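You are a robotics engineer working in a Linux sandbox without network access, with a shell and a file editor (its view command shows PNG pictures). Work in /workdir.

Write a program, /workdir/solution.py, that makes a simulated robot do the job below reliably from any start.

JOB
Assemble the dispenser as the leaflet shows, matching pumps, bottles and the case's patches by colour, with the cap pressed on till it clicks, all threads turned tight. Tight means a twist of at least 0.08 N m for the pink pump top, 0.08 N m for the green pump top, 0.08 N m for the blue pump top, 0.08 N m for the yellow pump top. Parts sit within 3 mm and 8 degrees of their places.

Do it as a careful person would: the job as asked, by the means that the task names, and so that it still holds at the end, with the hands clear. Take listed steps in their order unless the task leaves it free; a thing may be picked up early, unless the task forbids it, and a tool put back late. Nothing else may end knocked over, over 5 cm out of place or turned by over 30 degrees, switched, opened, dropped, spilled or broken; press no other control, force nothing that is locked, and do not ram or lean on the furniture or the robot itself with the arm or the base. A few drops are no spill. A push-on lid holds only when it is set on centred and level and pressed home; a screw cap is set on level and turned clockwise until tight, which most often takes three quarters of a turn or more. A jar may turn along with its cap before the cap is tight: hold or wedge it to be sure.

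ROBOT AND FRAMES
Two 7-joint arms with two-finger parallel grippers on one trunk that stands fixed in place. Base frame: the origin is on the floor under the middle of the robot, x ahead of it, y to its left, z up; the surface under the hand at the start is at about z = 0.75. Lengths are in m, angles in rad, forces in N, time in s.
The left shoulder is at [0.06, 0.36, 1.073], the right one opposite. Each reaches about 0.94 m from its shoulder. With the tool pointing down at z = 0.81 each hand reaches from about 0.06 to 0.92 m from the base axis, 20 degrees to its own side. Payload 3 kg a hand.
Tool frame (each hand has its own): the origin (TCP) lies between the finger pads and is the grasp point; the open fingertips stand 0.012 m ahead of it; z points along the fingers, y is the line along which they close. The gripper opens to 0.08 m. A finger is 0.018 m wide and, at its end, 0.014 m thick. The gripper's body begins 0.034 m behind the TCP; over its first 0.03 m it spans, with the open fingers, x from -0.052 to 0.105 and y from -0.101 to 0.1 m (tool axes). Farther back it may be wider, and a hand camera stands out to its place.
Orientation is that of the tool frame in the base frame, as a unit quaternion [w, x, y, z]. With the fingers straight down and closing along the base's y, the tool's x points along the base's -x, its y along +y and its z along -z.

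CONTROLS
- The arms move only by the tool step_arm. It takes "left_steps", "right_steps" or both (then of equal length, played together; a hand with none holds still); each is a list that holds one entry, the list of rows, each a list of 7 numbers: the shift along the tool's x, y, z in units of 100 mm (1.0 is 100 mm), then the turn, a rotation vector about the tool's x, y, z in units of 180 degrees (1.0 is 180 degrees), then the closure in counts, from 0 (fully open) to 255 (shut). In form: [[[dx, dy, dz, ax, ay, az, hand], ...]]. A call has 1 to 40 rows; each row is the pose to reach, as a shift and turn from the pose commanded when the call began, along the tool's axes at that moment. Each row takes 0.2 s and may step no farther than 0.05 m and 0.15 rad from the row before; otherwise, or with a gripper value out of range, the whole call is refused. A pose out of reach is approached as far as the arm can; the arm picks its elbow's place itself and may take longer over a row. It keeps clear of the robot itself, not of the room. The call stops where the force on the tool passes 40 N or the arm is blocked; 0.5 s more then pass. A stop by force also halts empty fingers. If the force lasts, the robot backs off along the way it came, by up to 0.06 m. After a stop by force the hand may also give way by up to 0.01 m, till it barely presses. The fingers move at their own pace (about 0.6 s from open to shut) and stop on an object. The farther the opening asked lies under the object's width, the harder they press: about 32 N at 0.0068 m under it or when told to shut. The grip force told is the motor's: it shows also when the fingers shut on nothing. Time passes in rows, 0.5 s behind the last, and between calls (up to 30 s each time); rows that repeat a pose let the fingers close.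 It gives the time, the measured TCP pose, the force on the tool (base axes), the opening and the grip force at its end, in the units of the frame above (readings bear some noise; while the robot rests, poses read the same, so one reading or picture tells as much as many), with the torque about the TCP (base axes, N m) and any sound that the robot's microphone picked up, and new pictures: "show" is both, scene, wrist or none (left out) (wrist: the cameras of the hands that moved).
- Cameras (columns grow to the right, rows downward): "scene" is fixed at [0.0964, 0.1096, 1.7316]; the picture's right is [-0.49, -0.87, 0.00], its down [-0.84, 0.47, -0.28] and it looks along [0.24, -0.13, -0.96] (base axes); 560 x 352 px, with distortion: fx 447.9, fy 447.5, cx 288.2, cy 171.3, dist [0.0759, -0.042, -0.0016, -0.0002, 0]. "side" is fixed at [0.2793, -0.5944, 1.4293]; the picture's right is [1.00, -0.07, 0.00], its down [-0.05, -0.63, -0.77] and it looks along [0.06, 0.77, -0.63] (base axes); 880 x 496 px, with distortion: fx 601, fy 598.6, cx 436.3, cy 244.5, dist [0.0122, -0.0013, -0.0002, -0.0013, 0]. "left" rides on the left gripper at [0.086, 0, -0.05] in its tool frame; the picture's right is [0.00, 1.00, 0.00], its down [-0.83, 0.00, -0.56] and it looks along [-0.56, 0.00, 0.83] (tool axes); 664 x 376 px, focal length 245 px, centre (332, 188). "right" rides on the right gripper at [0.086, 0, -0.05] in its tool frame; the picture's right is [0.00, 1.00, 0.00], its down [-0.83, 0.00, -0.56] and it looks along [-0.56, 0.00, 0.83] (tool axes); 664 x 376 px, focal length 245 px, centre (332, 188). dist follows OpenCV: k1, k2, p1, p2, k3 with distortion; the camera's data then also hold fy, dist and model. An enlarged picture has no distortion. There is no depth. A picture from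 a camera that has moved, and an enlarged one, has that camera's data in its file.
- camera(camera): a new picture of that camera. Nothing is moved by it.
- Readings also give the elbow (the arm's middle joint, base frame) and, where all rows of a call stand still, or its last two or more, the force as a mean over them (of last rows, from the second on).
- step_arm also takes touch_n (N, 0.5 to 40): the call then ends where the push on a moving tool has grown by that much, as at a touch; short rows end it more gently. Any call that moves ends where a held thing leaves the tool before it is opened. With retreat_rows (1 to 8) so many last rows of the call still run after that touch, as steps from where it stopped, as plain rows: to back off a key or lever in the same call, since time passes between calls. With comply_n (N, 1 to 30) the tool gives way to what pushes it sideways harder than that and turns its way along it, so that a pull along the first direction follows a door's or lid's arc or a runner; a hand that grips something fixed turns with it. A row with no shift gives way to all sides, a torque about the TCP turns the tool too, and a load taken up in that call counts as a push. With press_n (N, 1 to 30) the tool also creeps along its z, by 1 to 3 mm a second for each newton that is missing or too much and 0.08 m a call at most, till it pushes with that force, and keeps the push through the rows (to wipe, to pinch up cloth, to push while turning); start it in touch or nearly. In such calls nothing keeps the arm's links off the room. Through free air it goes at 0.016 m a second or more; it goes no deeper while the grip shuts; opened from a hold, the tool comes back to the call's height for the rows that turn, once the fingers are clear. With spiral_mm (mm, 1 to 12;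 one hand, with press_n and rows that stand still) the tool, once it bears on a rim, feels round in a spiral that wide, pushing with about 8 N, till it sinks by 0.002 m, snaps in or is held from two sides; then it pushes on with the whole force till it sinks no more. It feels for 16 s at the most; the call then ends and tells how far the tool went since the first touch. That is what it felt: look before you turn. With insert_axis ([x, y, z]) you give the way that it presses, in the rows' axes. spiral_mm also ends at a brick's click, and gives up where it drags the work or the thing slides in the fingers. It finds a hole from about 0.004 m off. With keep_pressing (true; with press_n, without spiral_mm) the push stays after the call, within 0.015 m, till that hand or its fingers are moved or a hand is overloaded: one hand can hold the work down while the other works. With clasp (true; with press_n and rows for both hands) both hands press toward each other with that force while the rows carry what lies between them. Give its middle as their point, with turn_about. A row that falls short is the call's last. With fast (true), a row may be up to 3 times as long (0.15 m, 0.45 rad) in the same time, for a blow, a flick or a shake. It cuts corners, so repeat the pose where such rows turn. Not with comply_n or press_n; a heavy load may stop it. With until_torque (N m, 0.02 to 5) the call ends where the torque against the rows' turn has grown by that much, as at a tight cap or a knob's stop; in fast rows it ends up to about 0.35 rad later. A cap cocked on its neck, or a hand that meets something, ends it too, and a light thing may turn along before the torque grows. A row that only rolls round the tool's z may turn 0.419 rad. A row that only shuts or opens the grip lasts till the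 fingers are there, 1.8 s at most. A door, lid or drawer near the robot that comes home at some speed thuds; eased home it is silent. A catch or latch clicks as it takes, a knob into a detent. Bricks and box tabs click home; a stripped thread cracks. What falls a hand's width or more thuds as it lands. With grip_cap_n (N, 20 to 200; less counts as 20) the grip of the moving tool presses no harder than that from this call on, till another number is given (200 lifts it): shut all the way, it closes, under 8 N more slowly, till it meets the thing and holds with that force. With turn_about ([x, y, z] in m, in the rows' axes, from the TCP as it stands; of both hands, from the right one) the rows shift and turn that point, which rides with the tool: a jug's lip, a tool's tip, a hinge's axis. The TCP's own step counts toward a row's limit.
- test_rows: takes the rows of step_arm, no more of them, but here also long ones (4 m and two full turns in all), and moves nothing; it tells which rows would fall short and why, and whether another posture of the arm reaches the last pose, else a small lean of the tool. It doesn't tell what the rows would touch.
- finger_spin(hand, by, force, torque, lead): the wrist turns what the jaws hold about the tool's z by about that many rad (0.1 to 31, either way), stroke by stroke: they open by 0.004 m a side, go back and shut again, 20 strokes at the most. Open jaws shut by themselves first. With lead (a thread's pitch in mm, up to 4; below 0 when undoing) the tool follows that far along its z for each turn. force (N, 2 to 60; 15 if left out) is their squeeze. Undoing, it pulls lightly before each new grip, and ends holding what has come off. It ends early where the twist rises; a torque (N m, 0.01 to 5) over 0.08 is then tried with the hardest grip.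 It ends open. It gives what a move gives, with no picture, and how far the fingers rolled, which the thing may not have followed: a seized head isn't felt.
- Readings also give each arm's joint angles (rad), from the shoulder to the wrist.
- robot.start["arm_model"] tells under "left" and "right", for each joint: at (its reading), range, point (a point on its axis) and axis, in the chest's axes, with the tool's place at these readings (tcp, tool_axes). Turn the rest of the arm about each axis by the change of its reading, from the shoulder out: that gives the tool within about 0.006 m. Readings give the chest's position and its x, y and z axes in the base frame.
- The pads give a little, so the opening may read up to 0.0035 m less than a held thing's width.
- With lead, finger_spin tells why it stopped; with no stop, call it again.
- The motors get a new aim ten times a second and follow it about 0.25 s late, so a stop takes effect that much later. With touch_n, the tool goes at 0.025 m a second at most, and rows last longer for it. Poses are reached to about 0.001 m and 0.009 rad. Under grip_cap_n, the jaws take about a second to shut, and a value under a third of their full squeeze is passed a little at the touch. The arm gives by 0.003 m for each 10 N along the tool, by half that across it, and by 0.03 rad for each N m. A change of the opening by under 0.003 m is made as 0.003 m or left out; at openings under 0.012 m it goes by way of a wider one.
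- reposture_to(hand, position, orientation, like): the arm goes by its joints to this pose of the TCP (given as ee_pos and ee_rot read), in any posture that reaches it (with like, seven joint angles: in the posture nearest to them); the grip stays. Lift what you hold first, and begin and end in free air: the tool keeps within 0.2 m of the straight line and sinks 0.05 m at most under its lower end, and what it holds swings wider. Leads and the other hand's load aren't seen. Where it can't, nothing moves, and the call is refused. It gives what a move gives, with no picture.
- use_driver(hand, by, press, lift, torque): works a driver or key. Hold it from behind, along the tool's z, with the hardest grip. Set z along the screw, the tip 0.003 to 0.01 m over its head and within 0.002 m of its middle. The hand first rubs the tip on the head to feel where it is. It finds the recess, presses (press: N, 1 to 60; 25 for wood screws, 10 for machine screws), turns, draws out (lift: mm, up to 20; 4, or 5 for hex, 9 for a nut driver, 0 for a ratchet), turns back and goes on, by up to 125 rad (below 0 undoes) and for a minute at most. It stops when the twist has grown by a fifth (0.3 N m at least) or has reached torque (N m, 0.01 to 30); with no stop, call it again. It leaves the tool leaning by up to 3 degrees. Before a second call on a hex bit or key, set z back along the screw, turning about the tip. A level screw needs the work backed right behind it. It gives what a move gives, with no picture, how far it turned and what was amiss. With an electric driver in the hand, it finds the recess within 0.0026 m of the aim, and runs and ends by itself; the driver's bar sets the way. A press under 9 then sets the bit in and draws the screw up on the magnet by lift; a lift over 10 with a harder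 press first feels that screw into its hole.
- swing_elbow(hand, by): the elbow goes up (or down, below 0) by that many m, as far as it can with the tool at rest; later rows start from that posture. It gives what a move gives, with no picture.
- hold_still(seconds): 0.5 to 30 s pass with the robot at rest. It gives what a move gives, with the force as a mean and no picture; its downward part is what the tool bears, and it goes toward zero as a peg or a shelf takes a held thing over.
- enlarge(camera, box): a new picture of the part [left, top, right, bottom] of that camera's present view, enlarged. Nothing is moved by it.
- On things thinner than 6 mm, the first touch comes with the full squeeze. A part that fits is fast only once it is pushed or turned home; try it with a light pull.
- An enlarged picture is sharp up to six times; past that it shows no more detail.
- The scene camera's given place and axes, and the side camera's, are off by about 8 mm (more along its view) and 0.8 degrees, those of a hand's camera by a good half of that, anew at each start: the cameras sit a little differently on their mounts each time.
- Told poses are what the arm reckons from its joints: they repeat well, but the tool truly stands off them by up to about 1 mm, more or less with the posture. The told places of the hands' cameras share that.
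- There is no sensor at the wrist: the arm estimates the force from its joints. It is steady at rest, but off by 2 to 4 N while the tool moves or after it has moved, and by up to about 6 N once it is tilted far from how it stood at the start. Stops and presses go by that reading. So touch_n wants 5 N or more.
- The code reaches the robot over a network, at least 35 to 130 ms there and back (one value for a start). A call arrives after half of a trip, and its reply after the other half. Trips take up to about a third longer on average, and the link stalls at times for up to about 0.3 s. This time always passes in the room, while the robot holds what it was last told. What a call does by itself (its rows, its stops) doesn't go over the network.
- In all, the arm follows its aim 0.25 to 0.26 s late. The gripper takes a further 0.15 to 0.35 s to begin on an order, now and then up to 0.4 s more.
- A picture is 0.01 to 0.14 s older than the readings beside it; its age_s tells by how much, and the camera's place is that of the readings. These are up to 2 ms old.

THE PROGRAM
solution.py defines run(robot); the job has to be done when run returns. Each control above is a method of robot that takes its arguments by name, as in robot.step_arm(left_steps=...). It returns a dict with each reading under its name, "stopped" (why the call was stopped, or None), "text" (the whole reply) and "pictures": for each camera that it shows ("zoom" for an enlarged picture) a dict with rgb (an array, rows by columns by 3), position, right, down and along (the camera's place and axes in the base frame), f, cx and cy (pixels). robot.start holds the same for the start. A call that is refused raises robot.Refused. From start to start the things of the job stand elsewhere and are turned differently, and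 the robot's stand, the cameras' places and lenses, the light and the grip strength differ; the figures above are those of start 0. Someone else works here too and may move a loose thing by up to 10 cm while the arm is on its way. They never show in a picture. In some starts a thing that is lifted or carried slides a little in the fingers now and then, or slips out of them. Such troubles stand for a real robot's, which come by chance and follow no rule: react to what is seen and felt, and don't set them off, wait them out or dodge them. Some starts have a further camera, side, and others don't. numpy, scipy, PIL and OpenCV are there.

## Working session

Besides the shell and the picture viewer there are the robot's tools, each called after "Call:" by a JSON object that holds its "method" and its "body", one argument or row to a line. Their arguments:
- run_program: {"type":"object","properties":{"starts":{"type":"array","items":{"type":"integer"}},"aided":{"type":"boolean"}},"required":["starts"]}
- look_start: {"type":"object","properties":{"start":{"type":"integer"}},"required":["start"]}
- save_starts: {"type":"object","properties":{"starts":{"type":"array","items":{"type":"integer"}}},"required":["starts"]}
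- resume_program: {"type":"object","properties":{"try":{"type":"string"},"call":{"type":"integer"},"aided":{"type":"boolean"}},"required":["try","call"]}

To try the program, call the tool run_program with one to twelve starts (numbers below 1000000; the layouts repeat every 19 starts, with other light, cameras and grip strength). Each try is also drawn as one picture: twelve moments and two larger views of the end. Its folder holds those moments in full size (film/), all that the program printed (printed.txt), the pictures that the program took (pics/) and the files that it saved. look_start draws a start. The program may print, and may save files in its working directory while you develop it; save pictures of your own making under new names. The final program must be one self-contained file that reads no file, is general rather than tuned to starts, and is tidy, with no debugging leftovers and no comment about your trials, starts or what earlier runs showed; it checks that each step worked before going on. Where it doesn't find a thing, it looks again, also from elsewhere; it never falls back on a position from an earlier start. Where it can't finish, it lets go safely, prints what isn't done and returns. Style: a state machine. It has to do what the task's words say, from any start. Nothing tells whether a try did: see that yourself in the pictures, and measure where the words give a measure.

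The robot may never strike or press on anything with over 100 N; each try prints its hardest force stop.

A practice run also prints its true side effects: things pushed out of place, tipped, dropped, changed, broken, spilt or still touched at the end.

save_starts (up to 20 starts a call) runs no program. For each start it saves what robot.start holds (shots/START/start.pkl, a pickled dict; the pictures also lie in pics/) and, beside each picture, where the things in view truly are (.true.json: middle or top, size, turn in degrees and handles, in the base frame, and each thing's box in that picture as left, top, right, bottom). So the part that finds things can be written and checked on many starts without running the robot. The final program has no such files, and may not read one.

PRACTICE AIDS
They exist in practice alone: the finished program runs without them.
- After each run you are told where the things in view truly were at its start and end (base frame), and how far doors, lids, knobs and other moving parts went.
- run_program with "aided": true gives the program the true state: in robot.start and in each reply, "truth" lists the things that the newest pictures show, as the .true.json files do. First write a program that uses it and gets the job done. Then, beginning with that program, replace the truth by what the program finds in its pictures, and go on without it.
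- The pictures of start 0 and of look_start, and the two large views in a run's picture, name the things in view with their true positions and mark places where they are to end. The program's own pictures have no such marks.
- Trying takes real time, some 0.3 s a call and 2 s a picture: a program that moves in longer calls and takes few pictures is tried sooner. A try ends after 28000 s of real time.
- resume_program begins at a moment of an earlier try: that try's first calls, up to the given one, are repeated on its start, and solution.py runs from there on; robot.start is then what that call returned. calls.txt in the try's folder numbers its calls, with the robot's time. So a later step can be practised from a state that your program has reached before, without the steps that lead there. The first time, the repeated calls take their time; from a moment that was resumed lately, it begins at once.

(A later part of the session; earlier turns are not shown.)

```bash
cd /workdir; cat dev/s5.py dev/tail.py; cat dev/replay.py dev/build.sh dev/ed.py
```

```text
# ----------------------------------------------------------------------------- the job

class Job:
    """The state machine.  Each state is a method that returns the next state, or None at the end.

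    prepare -> survey -> decide, and from decide, step by step:
        approach -> grip -> carry -> insert [-> press] -> release -> check -> decide
        screw -> decide
        finish
    A setback in any state leads to recover -> survey, or after too many to give_up."""

    PATIENCE = 6                    # setbacks for one step
    HOVER = 0.07
    TIGHT_TWIST = 0.15
    # where the camera looks, along the board (m), and the tool's yaw and pitch (degrees)
    VIEWPOINTS = [(0.03, 0, 20), (-0.05, 45, 5), (-0.15, 0, -15), (-0.29, 0, 15), (-0.11, -55, 15), (0.0, -100, 0)]
    # what is added to the aim, in turn, when a thing catches on the rim of its place
    NUDGES = np.array([(0, 0), (0, 0), (1, 0), (-1, 0), (0, 1), (0, -1), (2, 0), (-2, 0),
                       (1, 1), (-1, -1), (1, -1), (-1, 1)]) * 1.1 * MM

    def __init__(self, robot):
        self.refused = robot.Refused
        self.arm, self.spare = Arm(robot, "left"), Arm(robot, "right")
        self.table = Table()
        self.tight, self.clicked = set(), False
        self.step = "look over the table"
        self.thing = self.grasp = self.goal = None
        self.setbacks, self.surveys = Counter(), 0

    def run(self):
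        state = self.prepare
        while state is not None:
            try:
                state = state()
            except (Setback, self.refused) as setback:
                print(f"Setback ({self.step}): {setback}")
                self.setbacks[self.step] += 1
                state = self.recover if self.setbacks[self.step] < self.PATIENCE else self.give_up

    # -- what is known

    @property
    def load(self):
        return self.thing if self.thing is not None and self.thing.held else None

    def in_case(self, colour):
        return self.table.bottles[colour].host is self.table.case

    def undone(self):
        steps = []
        for colour in COLOURS:
            if colour not in self.tight:
                steps.append(f"the {colour} pump is not screwed tight")
            if not self.in_case(colour):
                steps.append(f"the {colour} bottle is not in the case")
        return steps + ([] if self.clicked else ["the cap is not pressed on"])

    # -- states that look and think

    def prepare(self):
        """Both hands rise, and the spare one goes out of the way."""
        self.arm.go(self.arm.pose.shifted(Z * 0.1))
        self.spare.go(self.spare.pose.shifted(Z * 0.1), self.spare.rest)
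        return self.survey

    def survey(self):
        """Look over the table from several places, other ones each time, and find everything."""
        arm, table = self.arm, self.table
        wander = np.random.default_rng(self.surveys).uniform(-1, 1, 4) * min(self.surveys, 2)
        self.surveys += 1
        height = 1.06 + (0.1 if self.load else 0)
        views = []
        if table.board.pose is None:
            for x, y in ((0.36, 0.15), (0.55, 0.05)):
                arm.go(Pose([x + 0.04 * wander[0], y + 0.1 * wander[1], 1.18], pointing_down(0, 15 * DEG)))
                views.append(self.overview())
            table.find(table.board, views)
            if table.board.pose is None:
                raise Setback("the board is not to be seen")
        for along, yaw, pitch in self.VIEWPOINTS:
            point = table.board.pose.pos + [0.02 + 0.02 * wander[0], along + 0.03 * wander[1], 0.04]
            pose = arm.viewpoint(point, yaw + 12 * wander[2], pitch + 4 * wander[3], height)
            if arm.strain(pose) < np.inf:
                arm.go(pose)
                views += [self.overview(), self.overview(0.5)]
        if not arm.lens.calibrated:
            points = calibrate(arm.lens, views)
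            table.leaflet = table.leaflet or Leaflet.among(points, views)
        table.update(views)
        if not arm.lens.calibrated:
            raise Setback("the pictures are too poor to measure by")
        return self.decide

    def decide(self):
        """Choose the next step, and how to do it."""
        table = self.table
        if not self.undone():
            return self.finish
        if self.load:
            return self.plan(self.load) or self.set_down()
        for colour in COLOURS:
            bottle = table.bottles[colour]
            if colour not in self.tight and bottle.pose is not None and table.socket_of(bottle) is None:
                state = self.plan(bottle)
                if state:
                    return state
        colour = next((colour for colour in COLOURS if not self.in_case(colour)), None)
        if colour is None:
            thing = table.cap
        elif colour in self.tight or table.socket_of(table.bottles[colour]) is None:
            thing = table.bottles[colour]
        elif colour in table.pumps:
            thing = table.pumps[colour]
        else:
            self.step, self.thing = f"screw the {colour} pump tight", table.bottles[colour]
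            return self.screw
        state = self.plan(thing)
        if state is None:
            raise Setback(f"there is no way to move the {thing.name}")
        return state

    def plan(self, thing):
        """Choose arm, grasp and goal for moving the thing on.  Returns the state to begin with, or None."""
        self.step, self.thing = f"move the {thing.name}" + (" to the case" if self.for_case(thing) else ""), thing
        if thing.pose is None:
            raise Setback(f"the {thing.name} is not to be seen")
        planner = Planner(self.table, thing)
        for arm in [self.arm] if thing.held else sorted((self.arm, self.spare), key=lambda arm: arm.name):
            for grasps, goals in self.ways(thing, planner, arm):
                if thing.held:
                    grasps = [self.grasp._replace(tool=thing.place.inverse())]
                choices = planner.choices(arm, grasps, goals)
                if choices and arm is not self.arm:
                    return self.change_arms
                skip = max(0, self.setbacks[self.step] - 1)
                for _, self.grasp, self.goal in choices[skip:] + choices[:skip]:
                    ends = [self.tool_at(self.goal.looks[0]), self.tool_at(0)]
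                    if not thing.held:
                        ends = [self.grasp_pose(self.HOVER), self.grasp_pose(0), self.grasp_pose(0.11)] + ends
                    if arm.reaches(*ends):
                        return self.carry if thing.held else self.approach
        return None

    def for_case(self, thing):
        return thing is self.table.cap or (thing in self.table.bottles.values() and thing.colour in self.tight)

    def ways(self, thing, planner, arm):
        """Lists of grasps and goals that bring the thing on, the most direct ones first."""
        table = self.table
        if self.for_case(thing) and table.case.pose is None:
            raise Setback("the case is not to be seen")
        if thing is table.cap:
            upright_grasps, hold = cap_grasps(), (50, 57.8, 80)
            goals = [Goal(upright(Z * CAP_SEAT, yaw), table.case, (70 * MM, 14 * MM), 4 * MM) for yaw in QUARTERS]
        elif thing in table.pumps.values():
            upright_grasps, hold = collar_grasps(0), (10, 19, 36)
            goals = [Goal(upright(Z * PUMP_LOOSE, yaw + THREAD_TURN), table.bottles[thing.colour],
                          (84 * MM, 30 * MM), 2.5 * MM) for yaw in QUARTERS]
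        elif thing.colour in self.tight:
            upright_grasps, hold = collar_grasps(PUMP_TIGHT), (88, 19, 36)
            cell = [*np.multiply(CELLS[thing.colour], CELL_OFFSET), CASE_FLOOR]
            goals = [Goal(upright(cell, yaw), table.case, (118 * MM, 62 * MM), 8 * MM, 4.0 * bool(yaw))
                     for yaw in QUARTERS]
        else:
            upright_grasps = bottle_grasps() if thing.colour in table.pumps else bottle_grasps()[:32]
            hold, goals = (66, 22.6, 38), self.socket_goals(thing, planner)
        if thing.stands and not thing.held:
            yield upright_grasps, goals
            return
        yield raising_grasps(*hold), goals
        spots = planner.relief.free_spots(0.06, thing.middle, 40)[::2]
        if thing not in table.pumps.values():
            yield raising_grasps(*hold), [Goal(upright(spot, yaw), cost=np.linalg.norm(spot - thing.middle))
                                          for spot in spots for yaw in np.arange(0, 360, 30) * DEG]
        goals = []
        for spot, way in itertools.product(spots, np.arange(0, 360, 45) * DEG):
            rot = lying(way)
            place = Pose(spot + Z * thing.shape.points[:, 0].max() - rot @ thing.shape.middle, rot)
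            cost = min(planner.cost(arm, place @ grasp.tool, grasp.opening) for grasp in raising_grasps(*hold))
            goals.append(Goal(place, cost=3 * cost))
        heights = [hold[0]] if hold[1] < 20 else [45, 25, 12, 66]
        yield shifting_grasps(heights, *hold[1:]), goals
        if not thing.held:
            grasps = raising_grasps(*hold) + shifting_grasps(heights, *hold[1:])
            yield dragging_grasps(heights[:3], hold[1] * MM), self.drag_goals(thing, planner, arm, grasps)

    def drag_goals(self, thing, planner, arm, grasps):
        """Places to which a lying thing can slide freely, and where one of the grasps has room."""
        core = thing.pose.apply(block((-4, 4), (-8, 8), np.linspace(*thing.shape.middle[2] / MM + [-40, 40], 9)))
        goals = []
        for length, way in itertools.product((0.04, 0.07, 0.1), np.arange(0, 360, 15) * DEG):
            shift = turn(Z * way) @ X * length
            rubs = sum(planner.relief.blocked(core + shift * share) for share in np.arange(0.005, length, 0.005) / length)
            place = thing.pose.shifted(shift)
            cost = min(planner.cost(arm, place @ grasp.tool, grasp.opening) + grasp.cost for grasp in grasps)
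            goals.append(Goal(place, cost=cost + 10 * rubs + 10 * length))
        return goals

    def socket_goals(self, bottle, planner):
        board = self.table.board
        goals = []
        for socket in SOCKETS:
            mouth = board.pose.apply(socket + block((-11, 0, 11), (-11, 0, 11), [19]))
            if planner.relief.lift(mouth, 0) < 0:
                goals += [Goal(upright(socket, yaw), board, (45 * MM, 18 * MM), 6 * MM,
                               np.linalg.norm(mouth[4] - bottle.middle)) for yaw in QUARTERS]
        return goals

    def change_arms(self):
        self.arm.go(self.arm.rest)
        self.arm, self.spare = self.spare, self.arm
        self.arm.go(Pose([0.36, 0.2 * np.sign(self.arm.shoulder[1]), 1.18], pointing_down()))
        return self.decide if self.arm.lens.calibrated else self.survey

    # -- states that move a thing

    def approach(self):
        """Bring the open hand over the thing, and see exactly where the thing is."""
        self.arm.set_opening(self.grasp.opening)
        self.travel(self.grasp_pose(self.HOVER))
        views = []
        for height in (self.HOVER, 0.03):
            self.arm.go(self.grasp_pose(height), step=0.02)
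            views.append(self.arm.look(self.thing.points))
            if not self.table.confirm(self.thing, views):
                raise Setback(f"the {self.thing.name} is not where it was")
        return self.grip if self.grasp.width else self.drag

    def drag(self):
        """Slide a lying thing to where there is room to take it, with the fingertips on top of it."""
        arm, thing = self.arm, self.thing
        arm.lower(self.grasp_pose(-5 * MM), 8 * MM)
        if abs(arm.pose.pos[2] - self.grasp_pose(0).pos[2]) > 4 * MM:
            raise Setback(f"the fingertips are not on the {thing.name}")
        shift = (self.goal.pose.pos - thing.pose.pos) * [1, 1, 0]
        arm.follow([arm.pose] * 3 + arm.path(arm.pose, arm.pose.shifted(shift), 5 * MM), press_n=7)
        thing.put(thing.pose.shifted(shift))
        arm.go(arm.pose.shifted(Z * 0.1), step=0.02)
        views = [arm.look(), arm.look(thing.points)]
        self.table.find(thing, views)
        return self.decide

    def grip(self):
        arm, thing = self.arm, self.thing
        target = self.grasp_pose(0)
        arm.go(self.grasp_pose(0.02), step=0.02)
        if not arm.lower(target, 2 * MM):
            raise Setback("the hand touched something on its way down")
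        arm.open_to(0)
        if abs(arm.opening - self.grasp.width) > 3 * MM:
            raise Setback(f"the fingers missed the {thing.name}")
        place = arm.pose.inverse() @ thing.pose
        thing.put(place.shifted(-Y * place.apply(self.grasp.tool.pos[2] * Z)[1]), arm)
        return self.carry

    def carry(self):
        """Lift the thing, see how it sits in the fingers and take it to above its goal."""
        self.rise()
        self.sight_load(self.arm.look(self.thing.points))
        self.travel(self.tool_at(self.goal.looks[0]))
        return self.insert

    def insert(self):
        """Lower the thing into its place, looking and correcting on the way."""
        arm, goal = self.arm, self.goal
        for upper, lower in zip(goal.looks, goal.looks[1:]):
            self.aim(upper)
            if not arm.lower(self.tool_at(lower), 3 * MM):
                raise Setback(f"the {self.thing.name} touched something on its way down")
        for nudge in self.NUDGES:
            nudge = upright((0, 0, 0), arm.yaw(arm.pose)).apply([*nudge, 0])
            self.aim(goal.looks[-1], nudge)
            arm.lower(self.tool_at(-4 * MM).shifted(nudge), goal.slack + 4 * MM)
            self.check_hold()
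            if self.thing.pose.pos[2] - goal.pose.pos[2] < goal.slack:
                return self.press if goal.host is self.table.case and self.thing is self.table.cap else self.release
            if goal.host is None:
                break
            arm.go(self.tool_at(goal.looks[-1]).shifted(nudge), step=0.01)
        raise Setback(f"the {self.thing.name} does not go into its place")

    def press(self):
        """Push the cap home."""
        self.arm.heard.clear()
        for force in (18, 30):
            self.arm.feel(self.arm.pose.shifted(-Z * 16 * MM), force, MM)
            if any("snap" in sound or "click" in sound for sound in self.arm.heard):
                self.clicked = True
                return self.release
        raise Setback("the cap does not click")

    def release(self):
        arm, thing, goal = self.arm, self.thing, self.goal
        arm.open_to(release_opening(self.grasp))
        if goal.host is self.table.case:
            thing.put(goal.place, goal.host)
        else:
            thing.put(goal.pose)
        if thing in self.table.pumps.values() and goal.host is not None:
            self.thing = self.table.mount(thing.colour)
        arm.go(arm.pose.shifted(Z * self.HOVER), step=0.015)
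        return self.check

    def check(self):
        """See that the thing has stayed where it was put."""
        thing = self.thing
        view = self.arm.look(thing.points)
        pose, quality = self.table.measure(thing, thing.pose, [view], 2)
        if thing.host is None:
            if quality < thing.least_quality:
                raise Setback(f"the {thing.name} is not where it was put")
            thing.put(pose)
        return self.decide

    def screw(self):
        """Turn the pump on the bottle in the socket till it is tight."""
        arm, bottle = self.arm, self.thing
        planner = Planner(self.table, bottle)
        height = PUMP_LOOSE / MM + 14

        def cost(yaw):
            return sum(planner.cost(arm, bottle.pose @ grasp_at(height, yaw + swing, 0, 19, 32).tool, 0.032)
                       for swing in range(-90, 11, 20))

        yaw = min(range(0, 360, 15), key=cost)
        if cost(yaw) == np.inf:
            raise Setback("there is no room to turn the hand")
        self.grasp = grasp_at(height, yaw, 0, 19, 32)
        self.approach()
        if not arm.lower(self.grasp_pose(0), 2 * MM):
            raise Setback("the hand touched something on its way down")
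        reply = arm.call("finger_spin", hand=arm.name, by=12, force=20, torque=self.TIGHT_TWIST,
                         lead=THREAD_PITCH / MM)
        arm.set_opening(self.grasp.opening)
        arm.go(arm.pose.shifted(Z * 0.04), step=0.015)
        if "twist" not in (reply["stopped"] or ""):
            raise Setback("the pump has not come tight")
        self.tight.add(bottle.colour)
        bottle.shape = dispenser_shape(bottle.colour, PUMP_TIGHT)
        return self.decide

    # -- states that end a step or the job

    def recover(self):
        """Get clear of the things, keeping hold of a load."""
        if self.load and not self.holds():
            self.load.put(None)
        if not self.load and self.grasp:
            self.arm.open_to(self.grasp.opening)
        self.arm.go(self.arm.pose.shifted(Z * max(0, 1.06 + 0.1 * bool(self.load) - self.arm.pose.pos[2])), step=0.02)
        return self.survey

    def set_down(self):
        raise Setback("there is no place for the load")

    def give_up(self):
        print("Not done: " + "; ".join(self.undone()))

    def finish(self):
        self.arm.go(self.arm.pose.shifted(Z * 0.1))
        print("The dispenser is assembled.")

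    # -- moves and looks that the states share

    def grasp_pose(self, height):
        """The tool's pose that high above the grasp."""
        pose = self.thing.pose
        return (pose @ self.grasp.tool).shifted((pose.axis if self.thing.stands else Z) * height)

    def tool_at(self, height):
        """The tool's pose that holds the thing that high above its goal."""
        tool = self.thing.place.inverse() if self.thing.held else self.grasp.tool
        return (self.goal.pose @ tool).shifted(Z * height)

    def overview(self, share=1.0):
        """A picture of that share of the camera's field, with the load blanked."""
        view = self.arm.look(share=share)
        view.blockers += self.load.pieces if self.load else []
        return view

    def clear_height(self, poses):
        """The height at which the tool passes these poses clear of everything."""
        relief = Relief(self.table)
        points = finger_points(round(max(self.arm.opening, self.arm.asked_opening), 3))
        if self.load:
            points = np.vstack([points, self.load.place.apply(surface_points(self.load.shape.points, 0.01))])
        return max(pose.pos[2] + relief.lift(np.vstack([pose.apply(points), self.arm.bulk(pose)])) for pose in poses)

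    def rise(self):
        pose = self.arm.pose
        self.arm.go(pose.shifted(Z * max(0.02, self.clear_height([pose]) - pose.pos[2])), step=0.015)

    def travel(self, target):
        """Go to the target: up, across and down, as far as things are in the way."""
        start = self.arm.pose
        height = self.clear_height([start] + self.arm.path(start, target, 0.01, 0.06))
        up, over = (pose.shifted(Z * max(0, height - pose.pos[2])) for pose in (start, target))
        self.arm.go(up, over)
        if over.pos[2] > target.pos[2]:
            self.arm.go(target, step=0.02)

    def holds(self):
        return abs(self.arm.opening - self.grasp.width) < 4 * MM

    def check_hold(self):
        if not self.holds():
            raise Setback(f"the {self.thing.name} has slipped out")

    def sight_load(self, view):
        """Measure how the thing sits in the fingers."""
        self.check_hold()
        thing, tool = self.thing, self.arm.pose
        across = unit(np.cross(tool.rot[:, 1], thing.pose.axis))
        axes = np.c_[across, np.cross(thing.pose.axis, across), thing.pose.axis]
        roll = 0 if thing in self.table.pumps.values() else 6 if self.grasp.width < 20 * MM else 0.7
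        for scale in (1, 3):
            spread = (1.2 * scale, 0.5, 0.8 * scale, 0.7, 2.5 * scale, roll * scale)
            pose, quality = fit(thing.shape, thing.pose, [view], spread, self.table.opaque(), tool.pos, axes)
            if quality > 0.5:
                thing.put(tool.inverse() @ pose, self.arm)
                return

    def aim(self, height, nudge=0):
        """Look at the load and its goal together, and bring the load right above the goal."""
        goal, thing = self.goal, self.thing
        view = self.arm.look(np.vstack([thing.points] + ([goal.mouth] if goal.host else [])))
        self.sight_load(view)
        others = [] if thing is self.table.cap else [thing]
        if goal.host is not None and not self.table.confirm(goal.host, [view], 2, others):
            raise Setback(f"the {goal.host.name} is not where it was")
        self.arm.settle(self.tool_at(height).shifted(nudge), 0.5 * MM)


def run(robot):
    Job(robot).run()


# ======================= DEV TAIL (not part of the final program) =======================
import pickle, time, os
np.set_printoptions(precision=4, suppress=True, linewidth=200)
class _Rec:
    def __init__(s, robot):
        s._r = robot; s.Refused = robot.Refused; s.start = robot.start; s.truth = {}; s.n = 0; s.t = 0
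        s.f = None if getattr(robot, 'replay', False) else open('log.pkl', 'wb'); s.note('start', {}, robot.start)
    def note(s, name, kw, r):
        for t in r.get('truth') or []: s.truth[t['name']] = t
        s.t = r.get('time_s', s.t)
        if r.get('heard'): print('      HEARD', r['heard'], 'call', s.n)
        if s.f:
            e = dict(r); e['pictures'] = {k: dict(v, rgb=cv2.imencode('.png', v['rgb'])[1]) for k, v in r.get('pictures', {}).items()}
            pickle.dump((name, kw, e), s.f); s.f.flush()
    def __getattr__(s, name):
        def call(**kw):
            s.n += 1
            try: r = getattr(s._r, name)(**kw)
            except s.Refused as x:
                if s.f: pickle.dump((name, kw, str(x)), s.f)
                raise
            s.note(name, kw, r); return r
        return call
_D = {}
def _err(thing, pose):
    rec = _D['rec']; n = thing.name
    key = {'board': 'bottle board', 'rack': 'pump rack', 'case': 'dispenser case', 'cap': 'dispenser cap'}.get(n) or n.replace('bottle', 'travel bottle').replace('pump', 'pump top')
    t = rec.truth.get(key)
    if pose is None: return 'none'
    s = '%s y%.0f t%.1f' % (pose.pos.round(4), pose.yaw / DEG, pose.tilt / DEG)
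    if t is None: return s
    dz = {'bottle': 0.0445, 'pump': -0.0185, 'case': 0.03, 'cap': 0.0345, 'board': 0.013, 'rack': 0.044}[n.split()[-1]]
    e = (pose.apply(Z * dz) - t['centre']) / MM
    per = 360 if n.split()[-1] in ('pump', 'case', 'board', 'rack') else 90
    return s + ' ERR %s yaw %.0f tilt %s' % (e.round(1), wrap(pose.yaw / DEG - t['yaw'] - 90, per), t.get('tilt'))
def _wrap(cls, name, after):
    f = getattr(cls, name)
    @functools.wraps(f)
    def g(*a, **k):
        r = f(*a, **k); after(r, *a, **k); return r
    setattr(cls, name, g)
def _state(name):
    f = getattr(Job, name)
    def g(job):
        rec = _D['rec']
        print('[%d t=%.0f r=%.0f] %s: %s' % (rec.n, rec.t, time.time() - _D['t0'], name, job.step), flush=True)
        if name in ('approach',) or (name == 'carry' and job.thing.held):
            g_ = job.grasp; a = job.arm
            if name == 'approach': p = job.grasp_pose(0); print('    grasp', g_.tool.pos, 'yaw %.0f lean %.0f w %.3f' % (a.yaw(p) / DEG, 180 - p.tilt / DEG, g_.width))
            else: p = job.tool_at(0); print('    goal', job.goal.pose.pos, 'yaw %.0f lean %.0f w %.4f' % (a.yaw(p) / DEG, 180 - p.tilt / DEG, a.opening))
        r = f(job)
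        if name == 'survey':
            for t in job.table.all_things(): print('    ', t.name, _err(t, t.pose))
        return r
    setattr(Job, name, g)
for _n in ('prepare survey decide change_arms approach drag grip carry insert press release check screw recover give_up finish').split():
    if hasattr(Job, _n): _state(_n)
_fit = fit
def fit(shape, guess, views, spread, others=(), pivot=None, axes=None):
    r = _fit(shape, guess, views, spread, others, pivot, axes); _D['q'] = r[1]
    if 'hook' in _D: _D['hook'](shape, guess, views, spread, others, r)
    return r
def _m(r, table, thing, guess, views, *a, **k):
    if len(views) <= 3: print('    measure', thing.name, 'q %.2f' % r[1], 'moved', ((r[0].pos - guess.pos) / MM).round(1), _err(thing, r[0]))
_wrap(Table, 'measure', _m)
_wrap(Job, 'sight_load', lambda r, job, *a: print('    load q %.2f' % _D['q'], 'in hand', (job.thing.place.pos / MM).round(1), _err(job.thing, job.thing.pose)))
_wrap(Arm, 'settle', lambda r, arm, target, *a: print('    settle miss', ((arm.pose.pos - target.pos) / MM).round(1)))
_wrap(Arm, 'feel', lambda r, arm, target, *a, **k: print('    feel', bool(r), 'left', ((arm.pose.pos - target.pos) / MM).round(1), arm.reading[arm.name + '_wrist_force']))
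_wrap(Arm, 'reaches', lambda r, *a: r or print('    not reachable'))
_wrap(Arm, 'call', lambda r, arm, control, **k: control == 'finger_spin' and print('    spin', r['stopped'], r.get('fingers rolled'), r.get('strokes'), arm.pose.pos))
_run = run
def run(robot):
    _D['rec'] = _Rec(robot); _D['t0'] = time.time()
    _run(_D['rec'])
"""python: R=Replay('014_start0'); R.run(until=110) -> R.fits (call, shape, guess, views, spread, others, result)"""
import sys,pickle,cv2,numpy as np,copy,io,contextlib
sys.path.insert(0,'/workdir'); from m import mont
class Stop(BaseException): pass
def entries(run):
    out=[]
    with open(f'/workdir/runs/{run}/log.pkl','rb') as f:
        while True:
            try: out.append(pickle.load(f))
            except Exception: return out
def decode(e):
    e=dict(e); e['pictures']={k:dict(v,rgb=cv2.imdecode(v['rgb'],1)) for k,v in e['pictures'].items()}; return e
class Robot:
    replay=True
    class Refused(Exception): pass
    def __init__(s,run,until): s.L=entries(run); s.start=decode(s.L[0][2]); s.n=0; s.until=until
    def __getattr__(s,name):
        if name.startswith('__'): raise AttributeError(name)
        def call(**kw):
            s.n+=1
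            if s.n>s.until or s.n>=len(s.L): raise Stop()
            n,k,e=s.L[s.n]
            if {n,name}!={'camera','enlarge'} and n!=name: print('DIVERGED at',s.n,n,name,file=sys.stderr); raise Stop()
            if isinstance(e,str): raise s.Refused(e)
            e=decode(e)
            if e['pictures']: p=list(e['pictures'].values())[0]; e['pictures']={k:p for k in('left','right','zoom')}
            return e
        return call
def replay(run,until=10**6,src=None,quiet=True,hook=None):
    import types
    mod=types.ModuleType('sol'); sys.modules['sol']=mod; G=mod.__dict__
    exec(compile(open(src or f'/workdir/runs/{run}/solution.py').read(),'solution.py','exec'),G)
    fits=[]; rb=Robot(run,until)
    def h(shape,guess,views,spread,others,r,pivot=None,axes=None):
        if len(views)<=3:
            rec=G['_D']['rec']; oth=[]
            for o in others: t=G['Thing'](o.name,o.shape); t.put(o.pose); oth.append(t)
            name=[t.name for t in G['_D']['job'].table.all_things() if t.shape is shape]
            fits.append(dict(call=rb.n,name=name[0] if name else '?',shape=shape,guess=guess,views=list(views),spread=spread,others=oth,pose=r[0],q=r[1],truth=dict(rec.truth),pivot=pivot,axes=axes))
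    G['_D']['hook']=hook or h
    init=G['Job'].__init__
    def i2(job,r): init(job,r); G['_D']['job']=job
    G['Job'].__init__=i2
    with contextlib.redirect_stdout(io.StringIO() if quiet else sys.stdout):
        try: G['run'](rb)
        except Stop: pass
    return G,fits
def draw(G,view,items,others=(),crop=380,gain=1.4):
    im=np.clip(view.rgb[...,::-1]*gain,0,255).astype(np.uint8)
    P=[px for shape,pose in items for m,pts,px,n in G['visible_edges'](shape,pose,view,others)]
    P=np.vstack(P) if P else np.array([[332.,188]])
    c=(P.min(0)+P.max(0))/2; h=(P.max(0)-P.min(0)).max()/2*1.15+6; k=crop/2/h; o=c-h
    im=cv2.warpAffine(im,np.array([[k,0,-o[0]*k],[0,k,-o[1]*k]]),(crop,crop),flags=cv2.INTER_CUBIC)
    for p in ((P-o)*k).round().astype(int): cv2.circle(im,tuple(map(int,p)),1,(0,0,255),-1)
    return im
def sheet(G,fits,out='/workdir/v1.png',cols=4,crop=380):
    mont([draw(G,f['views'][-1],[(f['shape'],f['pose'])],f['others'],crop) for f in fits],cols,out,1,['%d %s q%.2f'%(f['call'],f['name'],f['q']) for f in fits])
#!/bin/bash
cd /workdir
if [ "$1" = final ]; then cat dev/s[1-5].py > solution.py; else cat dev/s[1-5].py dev/tail.py > solution.py; fi
python3 -c "import ast;ast.parse(open('solution.py').read())" && wc -l solution.py
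def sub(f,a,b,n=1):
    f='/workdir/dev/'+f+'.py'; s=open(f).read(); assert s.count(a)>=1,(f,a); assert n==0 or s.count(a)==1,('many',a); open(f,'w').write(s.replace(a,b))
def between(f,a,b,new):
    f='/workdir/dev/'+f+'.py'; s=open(f).read(); i=s.index(a); j=s.index(b,i+1) if b else len(s); open(f,'w').write(s[:i]+new+s[j:])
```

```bash
cd /workdir; ls runs/014_start1 | head -20; ls runs/014_start1/pics | head -8; ls runs/014_start1/pics | wc -l; du -sh runs/014_start1; ls -la runs/012_start0 | head; head -c 1200 runs/014_start1/calls.txt; cat runs/014_start1/pics/$(ls runs/014_start1/pics | grep json | sed -n 12p)
```

```text
calls.txt
film
film.png
pics
printed.txt
solution.py
000_left.json
000_left.png
000_right.json
000_right.png
000_scene.json
000_scene.png
000_side.json
000_side.png
324
49M	runs/014_start1
total 11652
drwxr-xr-x  4 agent agent     4096 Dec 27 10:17 .
drwxr-xr-x 28 agent agent     4096 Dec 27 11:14 ..
-rw-r--r--  1 agent agent     1374 Jan  1  1970 calls.txt
drwxr-xr-x  2 agent agent     4096 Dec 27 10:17 film
-rw-r--r--  1 agent agent  1470171 Jan  1  1970 film.png
-rw-r--r--  1 agent agent 10425665 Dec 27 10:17 log.pkl
drwxr-xr-x  2 agent agent     4096 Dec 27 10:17 pics
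-rw-r--r--  1 agent agent     2401 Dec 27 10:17 printed.txt
-rw-r--r--  1 agent agent     5905 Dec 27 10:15 solution.py
1 1.4 s step_arm
2 5.1 s step_arm
3 6.9 s step_arm
4 7.0 s camera
5 9.2 s step_arm
6 9.2 s camera
7 11.9 s step_arm
8 12.0 s camera
9 12.1 s enlarge
10 14.7 s step_arm
11 14.7 s camera
12 14.8 s enlarge
13 17.4 s step_arm
14 17.5 s camera
15 17.6 s enlarge
16 19.9 s step_arm
17 20.0 s camera
18 20.1 s enlarge
19 22.5 s step_arm
20 22.5 s camera
21 22.6 s enlarge
22 25.2 s step_arm
23 25.3 s camera
24 25.4 s enlarge
25 55.5 s test_rows
26 60.9 s step_arm
27 61.9 s step_arm
28 61.9 s enlarge
29 63.2 s step_arm
30 63.3 s enlarge
31 64.5 s step_arm
32 66.3 s step_arm
33 67.4 s step_arm
34 68.6 s step_arm
35 68.7 s enlarge
36 70.8 s step_arm
37 70.9 s enlarge
38 72.0 s step_arm
39 74.0 s step_arm
40 74.1 s enlarge
41 75.2 s step_arm
42 76.2 s step_arm
43 77.2 s step_arm
44 78.1 s step_arm
45 80.0 s step_arm
46 81.2 s step_arm
47 83.0 s step_arm
48 83.0 s enlarge
49 83.3 s test_rows
50 85.8 s step_arm
51 86.7 s step_arm
52 86.8 s enlarge
53 88.1 s step_arm
54 88.2 s enlarge
55 89.3 s step_arm
56 91.1 s step_arm
57 92.2 s step_arm
58 93.5 s step_arm
59 93.5 s enlarge
60 98.6 s step_arm
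61 100.0 s step_arm
62 100.0 s enlarge
63 101.2 s step_arm
64 103.2 s step_arm
65 103.2 s enlarge
66 104{"position": [0.1208, 0.0354, 1.0861], "right": [0.0016, 1.0, 0.0025], "down": [0.6495, -0.0029, 0.7604], "along": [0.7604, 0.0004, -0.6495], "f": 490.4, "cx": 332.0, "cy": 188.0, "age_s": 0.118}
```

```bash
cd /workdir; cut -c1-170 runs/014_start1/printed.txt | sed -n 1,130p
```

```text
[0 t=0 r=0] prepare: look over the table
[2 t=5 r=5] survey: look over the table
    measure board q 0.66 moved [ 5.6 -1.4  0. ] [0.4452 0.1844 0.75  ] y-0 t0.0 ERR [5.2 4.4 0. ] yaw -0 tilt 0
    measure board q 0.18 moved [-2.  13.7  0. ] [0.1936 0.5677 0.75  ] y82 t0.0 ERR [-246.4  387.7    0. ] yaw 82 tilt 0
    measure board q 0.20 moved [ 1.7 -5.5  0. ] [0.2095 0.492  0.75  ] y3 t0.0 ERR [-230.5  312.     0. ] yaw 3 tilt 0
     board [0.4405 0.1803 0.75  ] y0 t0.0 ERR [0.5 0.3 0. ] yaw 0 tilt 0
     rack [ 0.4913 -0.202   0.75  ] y-2 t0.0 ERR [ 2.3 -2.   0. ] yaw 0 tilt 0
     case [ 0.4649 -0.0258  0.75  ] y3 t0.0 ERR [0.9 0.2 0. ] yaw -0 tilt 0
     yellow bottle [0.4799 0.2069 0.762 ] y87 t0.0 ERR [-0.1 -0.1  0.5] yaw -3 tilt 0
     blue bottle [0.5092 0.0763 0.762 ] y28 t0.0 ERR [0.2 0.3 0.5] yaw 0 tilt 0
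     pink bottle [0.5124 0.1463 0.762 ] y38 t0.0 ERR [0.4 0.3 0.5] yaw 1 tilt 0
     green bottle [0.4745 0.3243 0.7621] y92 t91.3 ERR [ 1.2  0.8 -1. ] yaw -0 tilt 90
     yellow pump [ 0.489  -0.2271  0.8401] y3 t1.1 ERR [ 1.1 -0.4  2.6] yaw 5 tilt 0
     blue pump [ 0.4916 -0.1192  0.84  ] y0 t0.7 ERR [ 0.6 -0.4  2.5] yaw 2 tilt 0
     pink pump [ 0.4901 -0.1732  0.8399] y-12 t0.4 ERR [ 1.1 -0.3  2.4] yaw -10 tilt 0
     green pump [ 0.4887 -0.2827  0.838 ] y9 t0.0 ERR [ 2.7 -1.7  0.5] yaw 11 tilt 0
     cap [0.367 0.214 0.762] y77 t0.0 ERR [-0.  -0.   0.5] yaw 1 tilt 0
[24 t=25 r=146] decide: look over the table
[25 t=25 r=162] approach: move the blue bottle
    grasp [0.    0.    0.068] yaw 28 lean 0 w 0.023
    measure blue bottle q 0.92 moved [-0.5 -0.1  0.9] [0.5087 0.0762 0.7629] y29 t0.1 ERR [-0.2  0.1  1.4] yaw 1 tilt 0
    measure blue bottle q 0.91 moved [-0.  -0.1  0.2] [0.5087 0.0761 0.7631] y29 t0.0 ERR [-0.3  0.1  1.6] yaw 1 tilt 0
[30 t=63 r=173] grip: move the blue bottle
    feel False left [ 0.5  0.1 -0.1] [-1.3, -0.1, 0.7]
[33 t=67 r=177] carry: move the blue bottle
    goal [0.4807 0.0994 0.762 ] yaw 0 lean 0 w 0.0224
    load q 0.94 in hand [ 1.1  0.1 68. ] [0.5083 0.0761 0.7919] y29 t0.4 ERR [-0.6  0.4  1.4] yaw 1 tilt 0
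[36 t=71 r=183] insert: move the blue bottle
    load q 0.93 in hand [ 1.5  0.  68.1] [0.4805 0.0995 0.8067] y0 t0.7 ERR [-0.   0.8  1.2] yaw 0 tilt 0
    measure board q 0.81 moved [ 0.1 -0.   0. ] [0.4407 0.1803 0.75  ] y0 t0.0 ERR [0.7 0.3 0. ] yaw 0 tilt 0
    settle miss [ 0.  -0.1  0.1]
    feel False left [ 0.3 -0.3  0.1] [-0.6, 0.0, 0.5]
    load q 0.95 in hand [ 1.4  0.  68.2] [0.4814 0.099  0.7797] y0 t0.0 ERR [ 0.4 -0.   1.2] yaw 0 tilt 1
    measure board q 0.72 moved [-0.1 -0.   0. ] [0.4406 0.1803 0.75  ] y0 t0.0 ERR [0.6 0.3 0. ] yaw 0 tilt 0
    settle miss [ 0.4 -0.1 -0.5]
    feel True left [-0.4 -0.   4.7] [0.3, -0.1, 0.8]
[45 t=80 r=201] release: move the blue bottle
[47 t=83 r=204] check: move the blue bottle
    measure blue bottle q 0.96 moved [ 0.5 -0.5  0. ] [0.4814 0.099  0.762 ] y-0 t0.0 ERR [0.4 0.  0.5] yaw -0 tilt 0
[48 t=83 r=206] decide: move the blue bottle
[49 t=83 r=206] approach: move the pink bottle
    grasp [0.    0.    0.068] yaw 38 lean 0 w 0.023
    measure pink bottle q 0.90 moved [-0.4 -0.2  1.5] [0.5119 0.1462 0.7635] y37 t0.2 ERR [-0.2  0.2  2. ] yaw -1 tilt 0
    measure pink bottle q 0.83 moved [ 0.8  0.5 -1.5] [0.5127 0.1467 0.762 ] y36 t0.0 ERR [0.7 0.7 0.5] yaw -2 tilt 0
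[54 t=88 r=213] grip: move the pink bottle
    feel False left [0.6 0.2 0.4] [0.4, -0.5, 1.7]
[57 t=92 r=217] carry: move the pink bottle
    goal [0.4802 0.2615 0.762 ] yaw -89 lean 0 w 0.0227
    load q 0.93 in hand [ 1.7  0.1 67.2] [0.5123 0.1462 0.7928] y37 t0.7 ERR [0.7 0.7 1.3] yaw -0 tilt 0
[61 t=100 r=229] insert: move the pink bottle
    load q 0.86 in hand [ 2.2  0.1 67.2] [0.4793 0.2614 0.8069] y-90 t0.8 ERR [ 0.2 -0.2  0.4] yaw -0 tilt 1
    measure board q 0.87 moved [-0.5 -1.7  0. ] [0.4401 0.1786 0.75  ] y-0 t0.0 ERR [ 0.1 -1.4  0. ] yaw -0 tilt 0
    settle miss [ 0.2 -0.2 -0. ]
    feel False left [ 0.1 -0.1  0.3] [0.8, 0.3, 0.5]
    load q 0.87 in hand [ 2.1  0.1 67.2] [0.4808 0.2591 0.7803] y-90 t0.2 ERR [-0.2 -0.7  0.8] yaw -1 tilt 2
    measure board q 0.84 moved [ 0.7 -0.6  0. ] [0.4408 0.178  0.75  ] y0 t0.0 ERR [ 0.8 -2.   0. ] yaw 0 tilt 0
    settle miss [-0.3 -0.1 -0. ]
    feel True left [0.6 1.  4.8] [-1.4, 0.4, 2.0]
[68 t=107 r=240] release: move the pink bottle
[70 t=110 r=243] check: move the pink bottle
    measure pink bottle q 0.90 moved [-0.3 -0.1  0. ] [0.4801 0.2591 0.762 ] y-91 t0.0 ERR [ 0.1 -0.9  0.5] yaw -1 tilt 0
[71 t=110 r=244] decide: move the pink bottle
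    not reachable
    not reachable
    not reachable
    not reachable
    not reachable
    not reachable
    not reachable
    not reachable
    not reachable
    not reachable
    not reachable
    not reachable
[84 t=110 r=270] approach: move the green bottle
    grasp [-0.0032  0.      0.012 ] yaw -88 lean 1 w 0.023
    measure green bottle q 0.88 moved [-0.5 -1.   2.2] [0.474  0.3233 0.7643] y92 t91.7 ERR [ 0.4 -0.2  0.9] yaw 0 tilt 90
    measure green bottle q 0.85 moved [ 0.  -0.3 -0.5] [0.474  0.3231 0.7638] y92 t91.2 ERR [ 0.5 -0.5  0.8] yaw -0 tilt 90
[90 t=118 r=275] grip: move the green bottle
    feel False left [0.  0.  0.1] [0.0, -0.3, 1.8]
[93 t=122 r=279] carry: move the green bottle
    goal [0.406  0.4403 0.7614] yaw -180 lean 0 w 0.0227
    load q 0.91 in hand [-12.2   0.1   3.6] [0.4735 0.323  0.8042] y92 t90.8 ERR [-0.  -0.5  1.6] yaw -0 tilt 90
[97 t=128 r=291] insert: move the green bottle
    load q 0.94 in hand [-12.3   0.2   3.8] [0.4052 0.4398 0.7807] y0 t89.8 ERR [-1.3 -0.3  0.9] yaw 0 tilt 89
    settle miss [ 0.  -0.1  0.4]
    feel True left [ 0.7 -0.5  5.6] [0.3, -0.2, 1.8]
[100 t=132 r=297] release: move the green bottle
[102 t=134 r=300] check: move the green bottle
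    measure green bottle q 0.89 moved [-0.2 -0.1  2.2] [0.4059 0.4402 0.7636] y0 t92.3 ERR [-1.7  0.3 -0.2] yaw 0 tilt 90
[103 t=134 r=301] decide: move the green bottle
    not reachable
    not reachable
    not reachable
    not reachable
    not reachable
    not reachable
    not reachable
[111 t=134 r=312] approach: move the green bottle
    grasp [-0.0032  0.      0.025 ] yaw -180 lean 2 w 0.023
    measure green bottle q 0.92 moved [ 0.2 -0.2  0.1] [0.4061 0.44   0.7637] y0 t92.6 ERR [-1.4  0.1 -0.4] yaw 0 tilt 90
    measure green bottle q 0.89 moved [-0.7  0.1 -0.8] [0.4054 0.4401 0.7628] y0 t91.2 ERR [-2.1  0.1 -0.1] yaw 0 tilt 90
[116 t=140 r=317] grip: move the green bottle
    feel False left [0.2 0.2 0.1] [0.3, 0.1, 1.2]
[119 t=144 r=320] carry: move the green bottle
    goal [0.436  0.4703 0.7614] yaw -180 lean 0 w 0.0227
    load q 0.90 in hand [-25.7   0.2   2.8] [0.4051 0.4401 0.8047] y-0 t90.8 ERR [-2.4 -0.   0.1] yaw -0 tilt 90
[123 t=148 r=327] insert: move the green bottle
    load q 0.89 in hand [-25.8   0.3   3.2] [0.4358 0.47   0.7813] y-0 t89.5 ERR [-1.7  0.   0.7] yaw -0 tilt 89
    settle miss [-0.1 -0.3  0.3]
    feel True left [-0.   0.4  5.4] [-0.2, 0.3, 0.7]
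[126 t=152 r=331] release: move the green bottle
[128 t=155 r=333] check: move the green bottle
    measure green bottle q 0.91 moved [0.8 0.4 2. ] [0.4369 0.4707 0.7634] y1 t92.5 ERR [-0.7  0.2 -0.6] yaw 1 tilt 90
[129 t=155 r=334] decide: move the green bottle
    not reachable
    not reachable
    not reachable
    not reachable
    not reachable
    not reachable
    not reachable
    not reachable
    not reachable
    not reachable
    not reachable
    not reachable
    not reachable
    not reachable
    not reachable
```

```bash
cd /workdir; cut -c1-150 runs/014_start1/printed.txt | sed -n 130,420p | grep -v "not reachable" | grep -E "^\[|Setback|grasp|goal|feel|HEARD|spin" | head -120
```

```text
[156 t=155 r=375] approach: move the yellow pump
    grasp [0.     0.     0.0142] yaw -27 lean 1 w 0.019
[161 t=167 r=383] grip: move the yellow pump
    feel False left [-0.1  0.3  0.2] [-0.6, -0.9, 1.5]
[164 t=171 r=386] carry: move the yellow pump
    goal [0.4799 0.2069 0.844 ] yaw -32 lean 0 w 0.0186
[168 t=178 r=397] insert: move the yellow pump
    feel False left [ 0.2  0.2 -0.2] [-0.8, 0.2, 1.7]
    feel True left [-0.1 -0.1  6. ] [0.7, -0.7, 2.4]
[176 t=188 r=413] release: move the yellow pump
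[178 t=192 r=416] check: move the yellow pump
[179 t=192 r=417] decide: move the yellow pump
[180 t=192 r=418] approach: move the green bottle
    grasp [-0.0064  0.      0.066 ] yaw 1 lean 43 w 0.023
[186 t=200 r=428] grip: move the green bottle
    feel False left [ 0.2 -0.  -0.3] [2.0, 0.2, 1.5]
[189 t=204 r=432] carry: move the green bottle
    goal [0.4809 0.1512 0.762 ] yaw 1 lean 49 w 0.0227
[193 t=212 r=447] insert: move the green bottle
    feel False left [-0.6  0.6 24.1] [-0.2, -1.1, 0.4]
    feel False left [-1.3  1.4 20.4] [-1.0, -0.4, 0.6]
Setback (move the green bottle): the green bottle touched something on its way down
[199 t=217 r=456] recover: move the green bottle
[200 t=221 r=463] survey: move the green bottle
[218 t=237 r=510] decide: move the green bottle
[219 t=237 r=521] carry: move the green bottle
    goal [0.4813 0.1528 0.762 ] yaw 0 lean 48 w 0.0227
[223 t=256 r=540] insert: move the green bottle
    feel False left [ 0.2  0.  -0.4] [-1.4, 0.7, 0.5]
    feel True left [-0.3 -0.3  5.5] [-0.4, -1.9, 2.6]
[229 t=262 r=553] release: move the green bottle
[231 t=265 r=556] check: move the green bottle
[232 t=265 r=558] decide: move the green bottle
[232 t=265 r=558] screw: screw the yellow pump tight
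[232 t=265 r=558] approach: screw the yellow pump tight
    grasp [0.    0.    0.096] yaw 52 lean 1 w 0.019
    feel False left [-0.2  0.3 -0.5] [0.2, -1.2, 0.6]
    spin the twist at the wrist rose to the torque asked for 9.756 5 [0.4808 0.2072 0.8557]
[240 t=314 r=624] decide: screw the yellow pump tight
[241 t=314 r=625] approach: move the yellow bottle to the case
    grasp [0.     0.     0.0922] yaw 59 lean 1 w 0.019
[246 t=323 r=636] grip: move the yellow bottle to the case
    feel False left [-0.3 -0.7 -0.3] [0.7, -0.5, 0.7]
[249 t=327 r=641] carry: move the yellow bottle to the case
    goal [ 0.4777 -0.0128  0.752 ] yaw -27 lean 0 w 0.0186
[252 t=332 r=653] insert: move the yellow bottle to the case
    feel False left [-0.1  0.3  0.3] [-1.5, 0.4, 0.6]
    feel True left [-0.2 -0.1  5.9] [-0.6, -0.5, 2.5]
[260 t=345 r=681] release: move the yellow bottle to the case
[262 t=348 r=684] check: move the yellow bottle to the case
[263 t=348 r=685] decide: move the yellow bottle to the case
[264 t=348 r=686] approach: move the blue pump
    grasp [0.     0.     0.0142] yaw 0 lean 3 w 0.019
[269 t=354 r=694] grip: move the blue pump
    feel False left [-0.5  0.  -0.4] [-0.8, -0.5, 1.4]
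[272 t=358 r=699] carry: move the blue pump
    goal [0.4809 0.0989 0.844 ] yaw -3 lean 0 w 0.0186
[276 t=363 r=709] insert: move the blue pump
    feel False left [ 0.6 -0.7  0.3] [0.7, -1.0, 2.1]
    feel True left [ 0.1  0.3 12.4] [-0.2, 0.1, 0.7]
    feel True left [-0.3 -0.   5.4] [-0.5, -0.4, 2.1]
[287 t=377 r=734] release: move the blue pump
[289 t=380 r=737] check: move the blue pump
[290 t=380 r=738] decide: move the blue pump
[291 t=380 r=739] approach: move the blue bottle
    grasp [0.    0.    0.068] yaw -90 lean 1 w 0.023
[297 t=388 r=748] grip: move the blue bottle
    feel True left [ 0.6  0.4 12.7] [-0.7, -0.7, 1.5]
    feel True left [ 0.7 -0.5 12.9] [-0.3, 0.9, 3.3]
Setback (move the blue bottle): the hand touched something on its way down
[300 t=391 r=753] recover: move the blue bottle
[302 t=395 r=756] survey: move the blue bottle
[317 t=411 r=788] decide: move the blue bottle
[317 t=411 r=788] screw: screw the blue pump tight
[317 t=411 r=788] approach: screw the blue pump tight
    grasp [0.    0.    0.096] yaw 43 lean 0 w 0.019
    feel False left [ 0.4 -0.3  0. ] [-0.8, -0.2, 0.9]
    spin the twist at the wrist rose to the torque asked for 9.634 5 [0.4808 0.1    0.8567]
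[325 t=469 r=877] decide: screw the blue pump tight
[326 t=469 r=878] approach: move the blue bottle to the case
    grasp [0.     0.     0.0942] yaw -76 lean 15 w 0.019
[331 t=474 r=885] grip: move the blue bottle to the case
    feel False left [-0.1 -0.2 -0.3] [-1.0, -0.4, 1.0]
[334 t=478 r=889] carry: move the blue bottle to the case
    goal [ 0.4789 -0.0381  0.752 ] yaw -71 lean 15 w 0.0186
[338 t=483 r=899] insert: move the blue bottle to the case
    feel False left [-0.3  0.2  0.7] [-0.2, -0.4, 0.7]
    feel True left [-0.5 -0.7  6. ] [0.7, -1.2, 1.6]
[347 t=496 r=923] release: move the blue bottle to the case
[349 t=499 r=926] check: move the blue bottle to the case
[350 t=499 r=927] decide: move the blue bottle to the case
[351 t=499 r=928] approach: move the pink pump
    grasp [0.     0.     0.0142] yaw -12 lean 0 w 0.019
[356 t=505 r=935] grip: move the pink pump
    feel False left [-0.8 -0.1 -0.5] [0.1, 0.5, 0.2]
[359 t=509 r=939] carry: move the pink pump
    goal [0.4802 0.2608 0.844 ] yaw 1 lean 0 w 0.0186
[363 t=516 r=950] insert: move the pink pump
    feel False left [ 0.3 -0.3  0.2] [-0.8, -0.6, 0.7]
    feel True left [-0.2  0.8  5.7] [0.3, 0.1, 1.6]
[370 t=525 r=964] release: move the pink pump
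[372 t=528 r=967] check: move the pink pump
[373 t=528 r=968] decide: move the pink pump
[373 t=528 r=968] screw: screw the pink pump tight
[373 t=528 r=968] approach: screw the pink pump tight
    grasp [0.    0.    0.096] yaw 45 lean 1 w 0.019
    feel False left [-0.1 -0.3  0. ] [-0.4, -0.4, 1.1]
    spin the twist at the wrist rose to the torque asked for 9.163 6 [0.482  0.2625 0.856 ]
[381 t=585 r=1044] decide: screw the pink pump tight
[382 t=585 r=1045] approach: move the pink bottle to the case
    grasp [0.     0.     0.0922] yaw -90 lean 1 w 0.019
[387 t=589 r=1052] grip: move the pink bottle to the case
    feel False left [ 0.1  0.1 -0. ] [0.6, 0.6, 2.1]
[390 t=593 r=1057] carry: move the pink bottle to the case
    goal [ 0.4503 -0.0157  0.752 ] yaw 5 lean 0 w 0.0186
[394 t=600 r=1071] insert: move the pink bottle to the case
    feel False left [-0.2  0.5  0. ] [0.5, 0.2, 0.3]
    feel True left [ 0.2 -0.5 59.7] [-0.8, -0.3, 2.1]
    feel True left [-0.2 -0.2 59.7] [-0.4, -0.4, 2.5]
    feel True left [-0.1  0.3 59.4] [-0.9, -0.1, 1.8]
```

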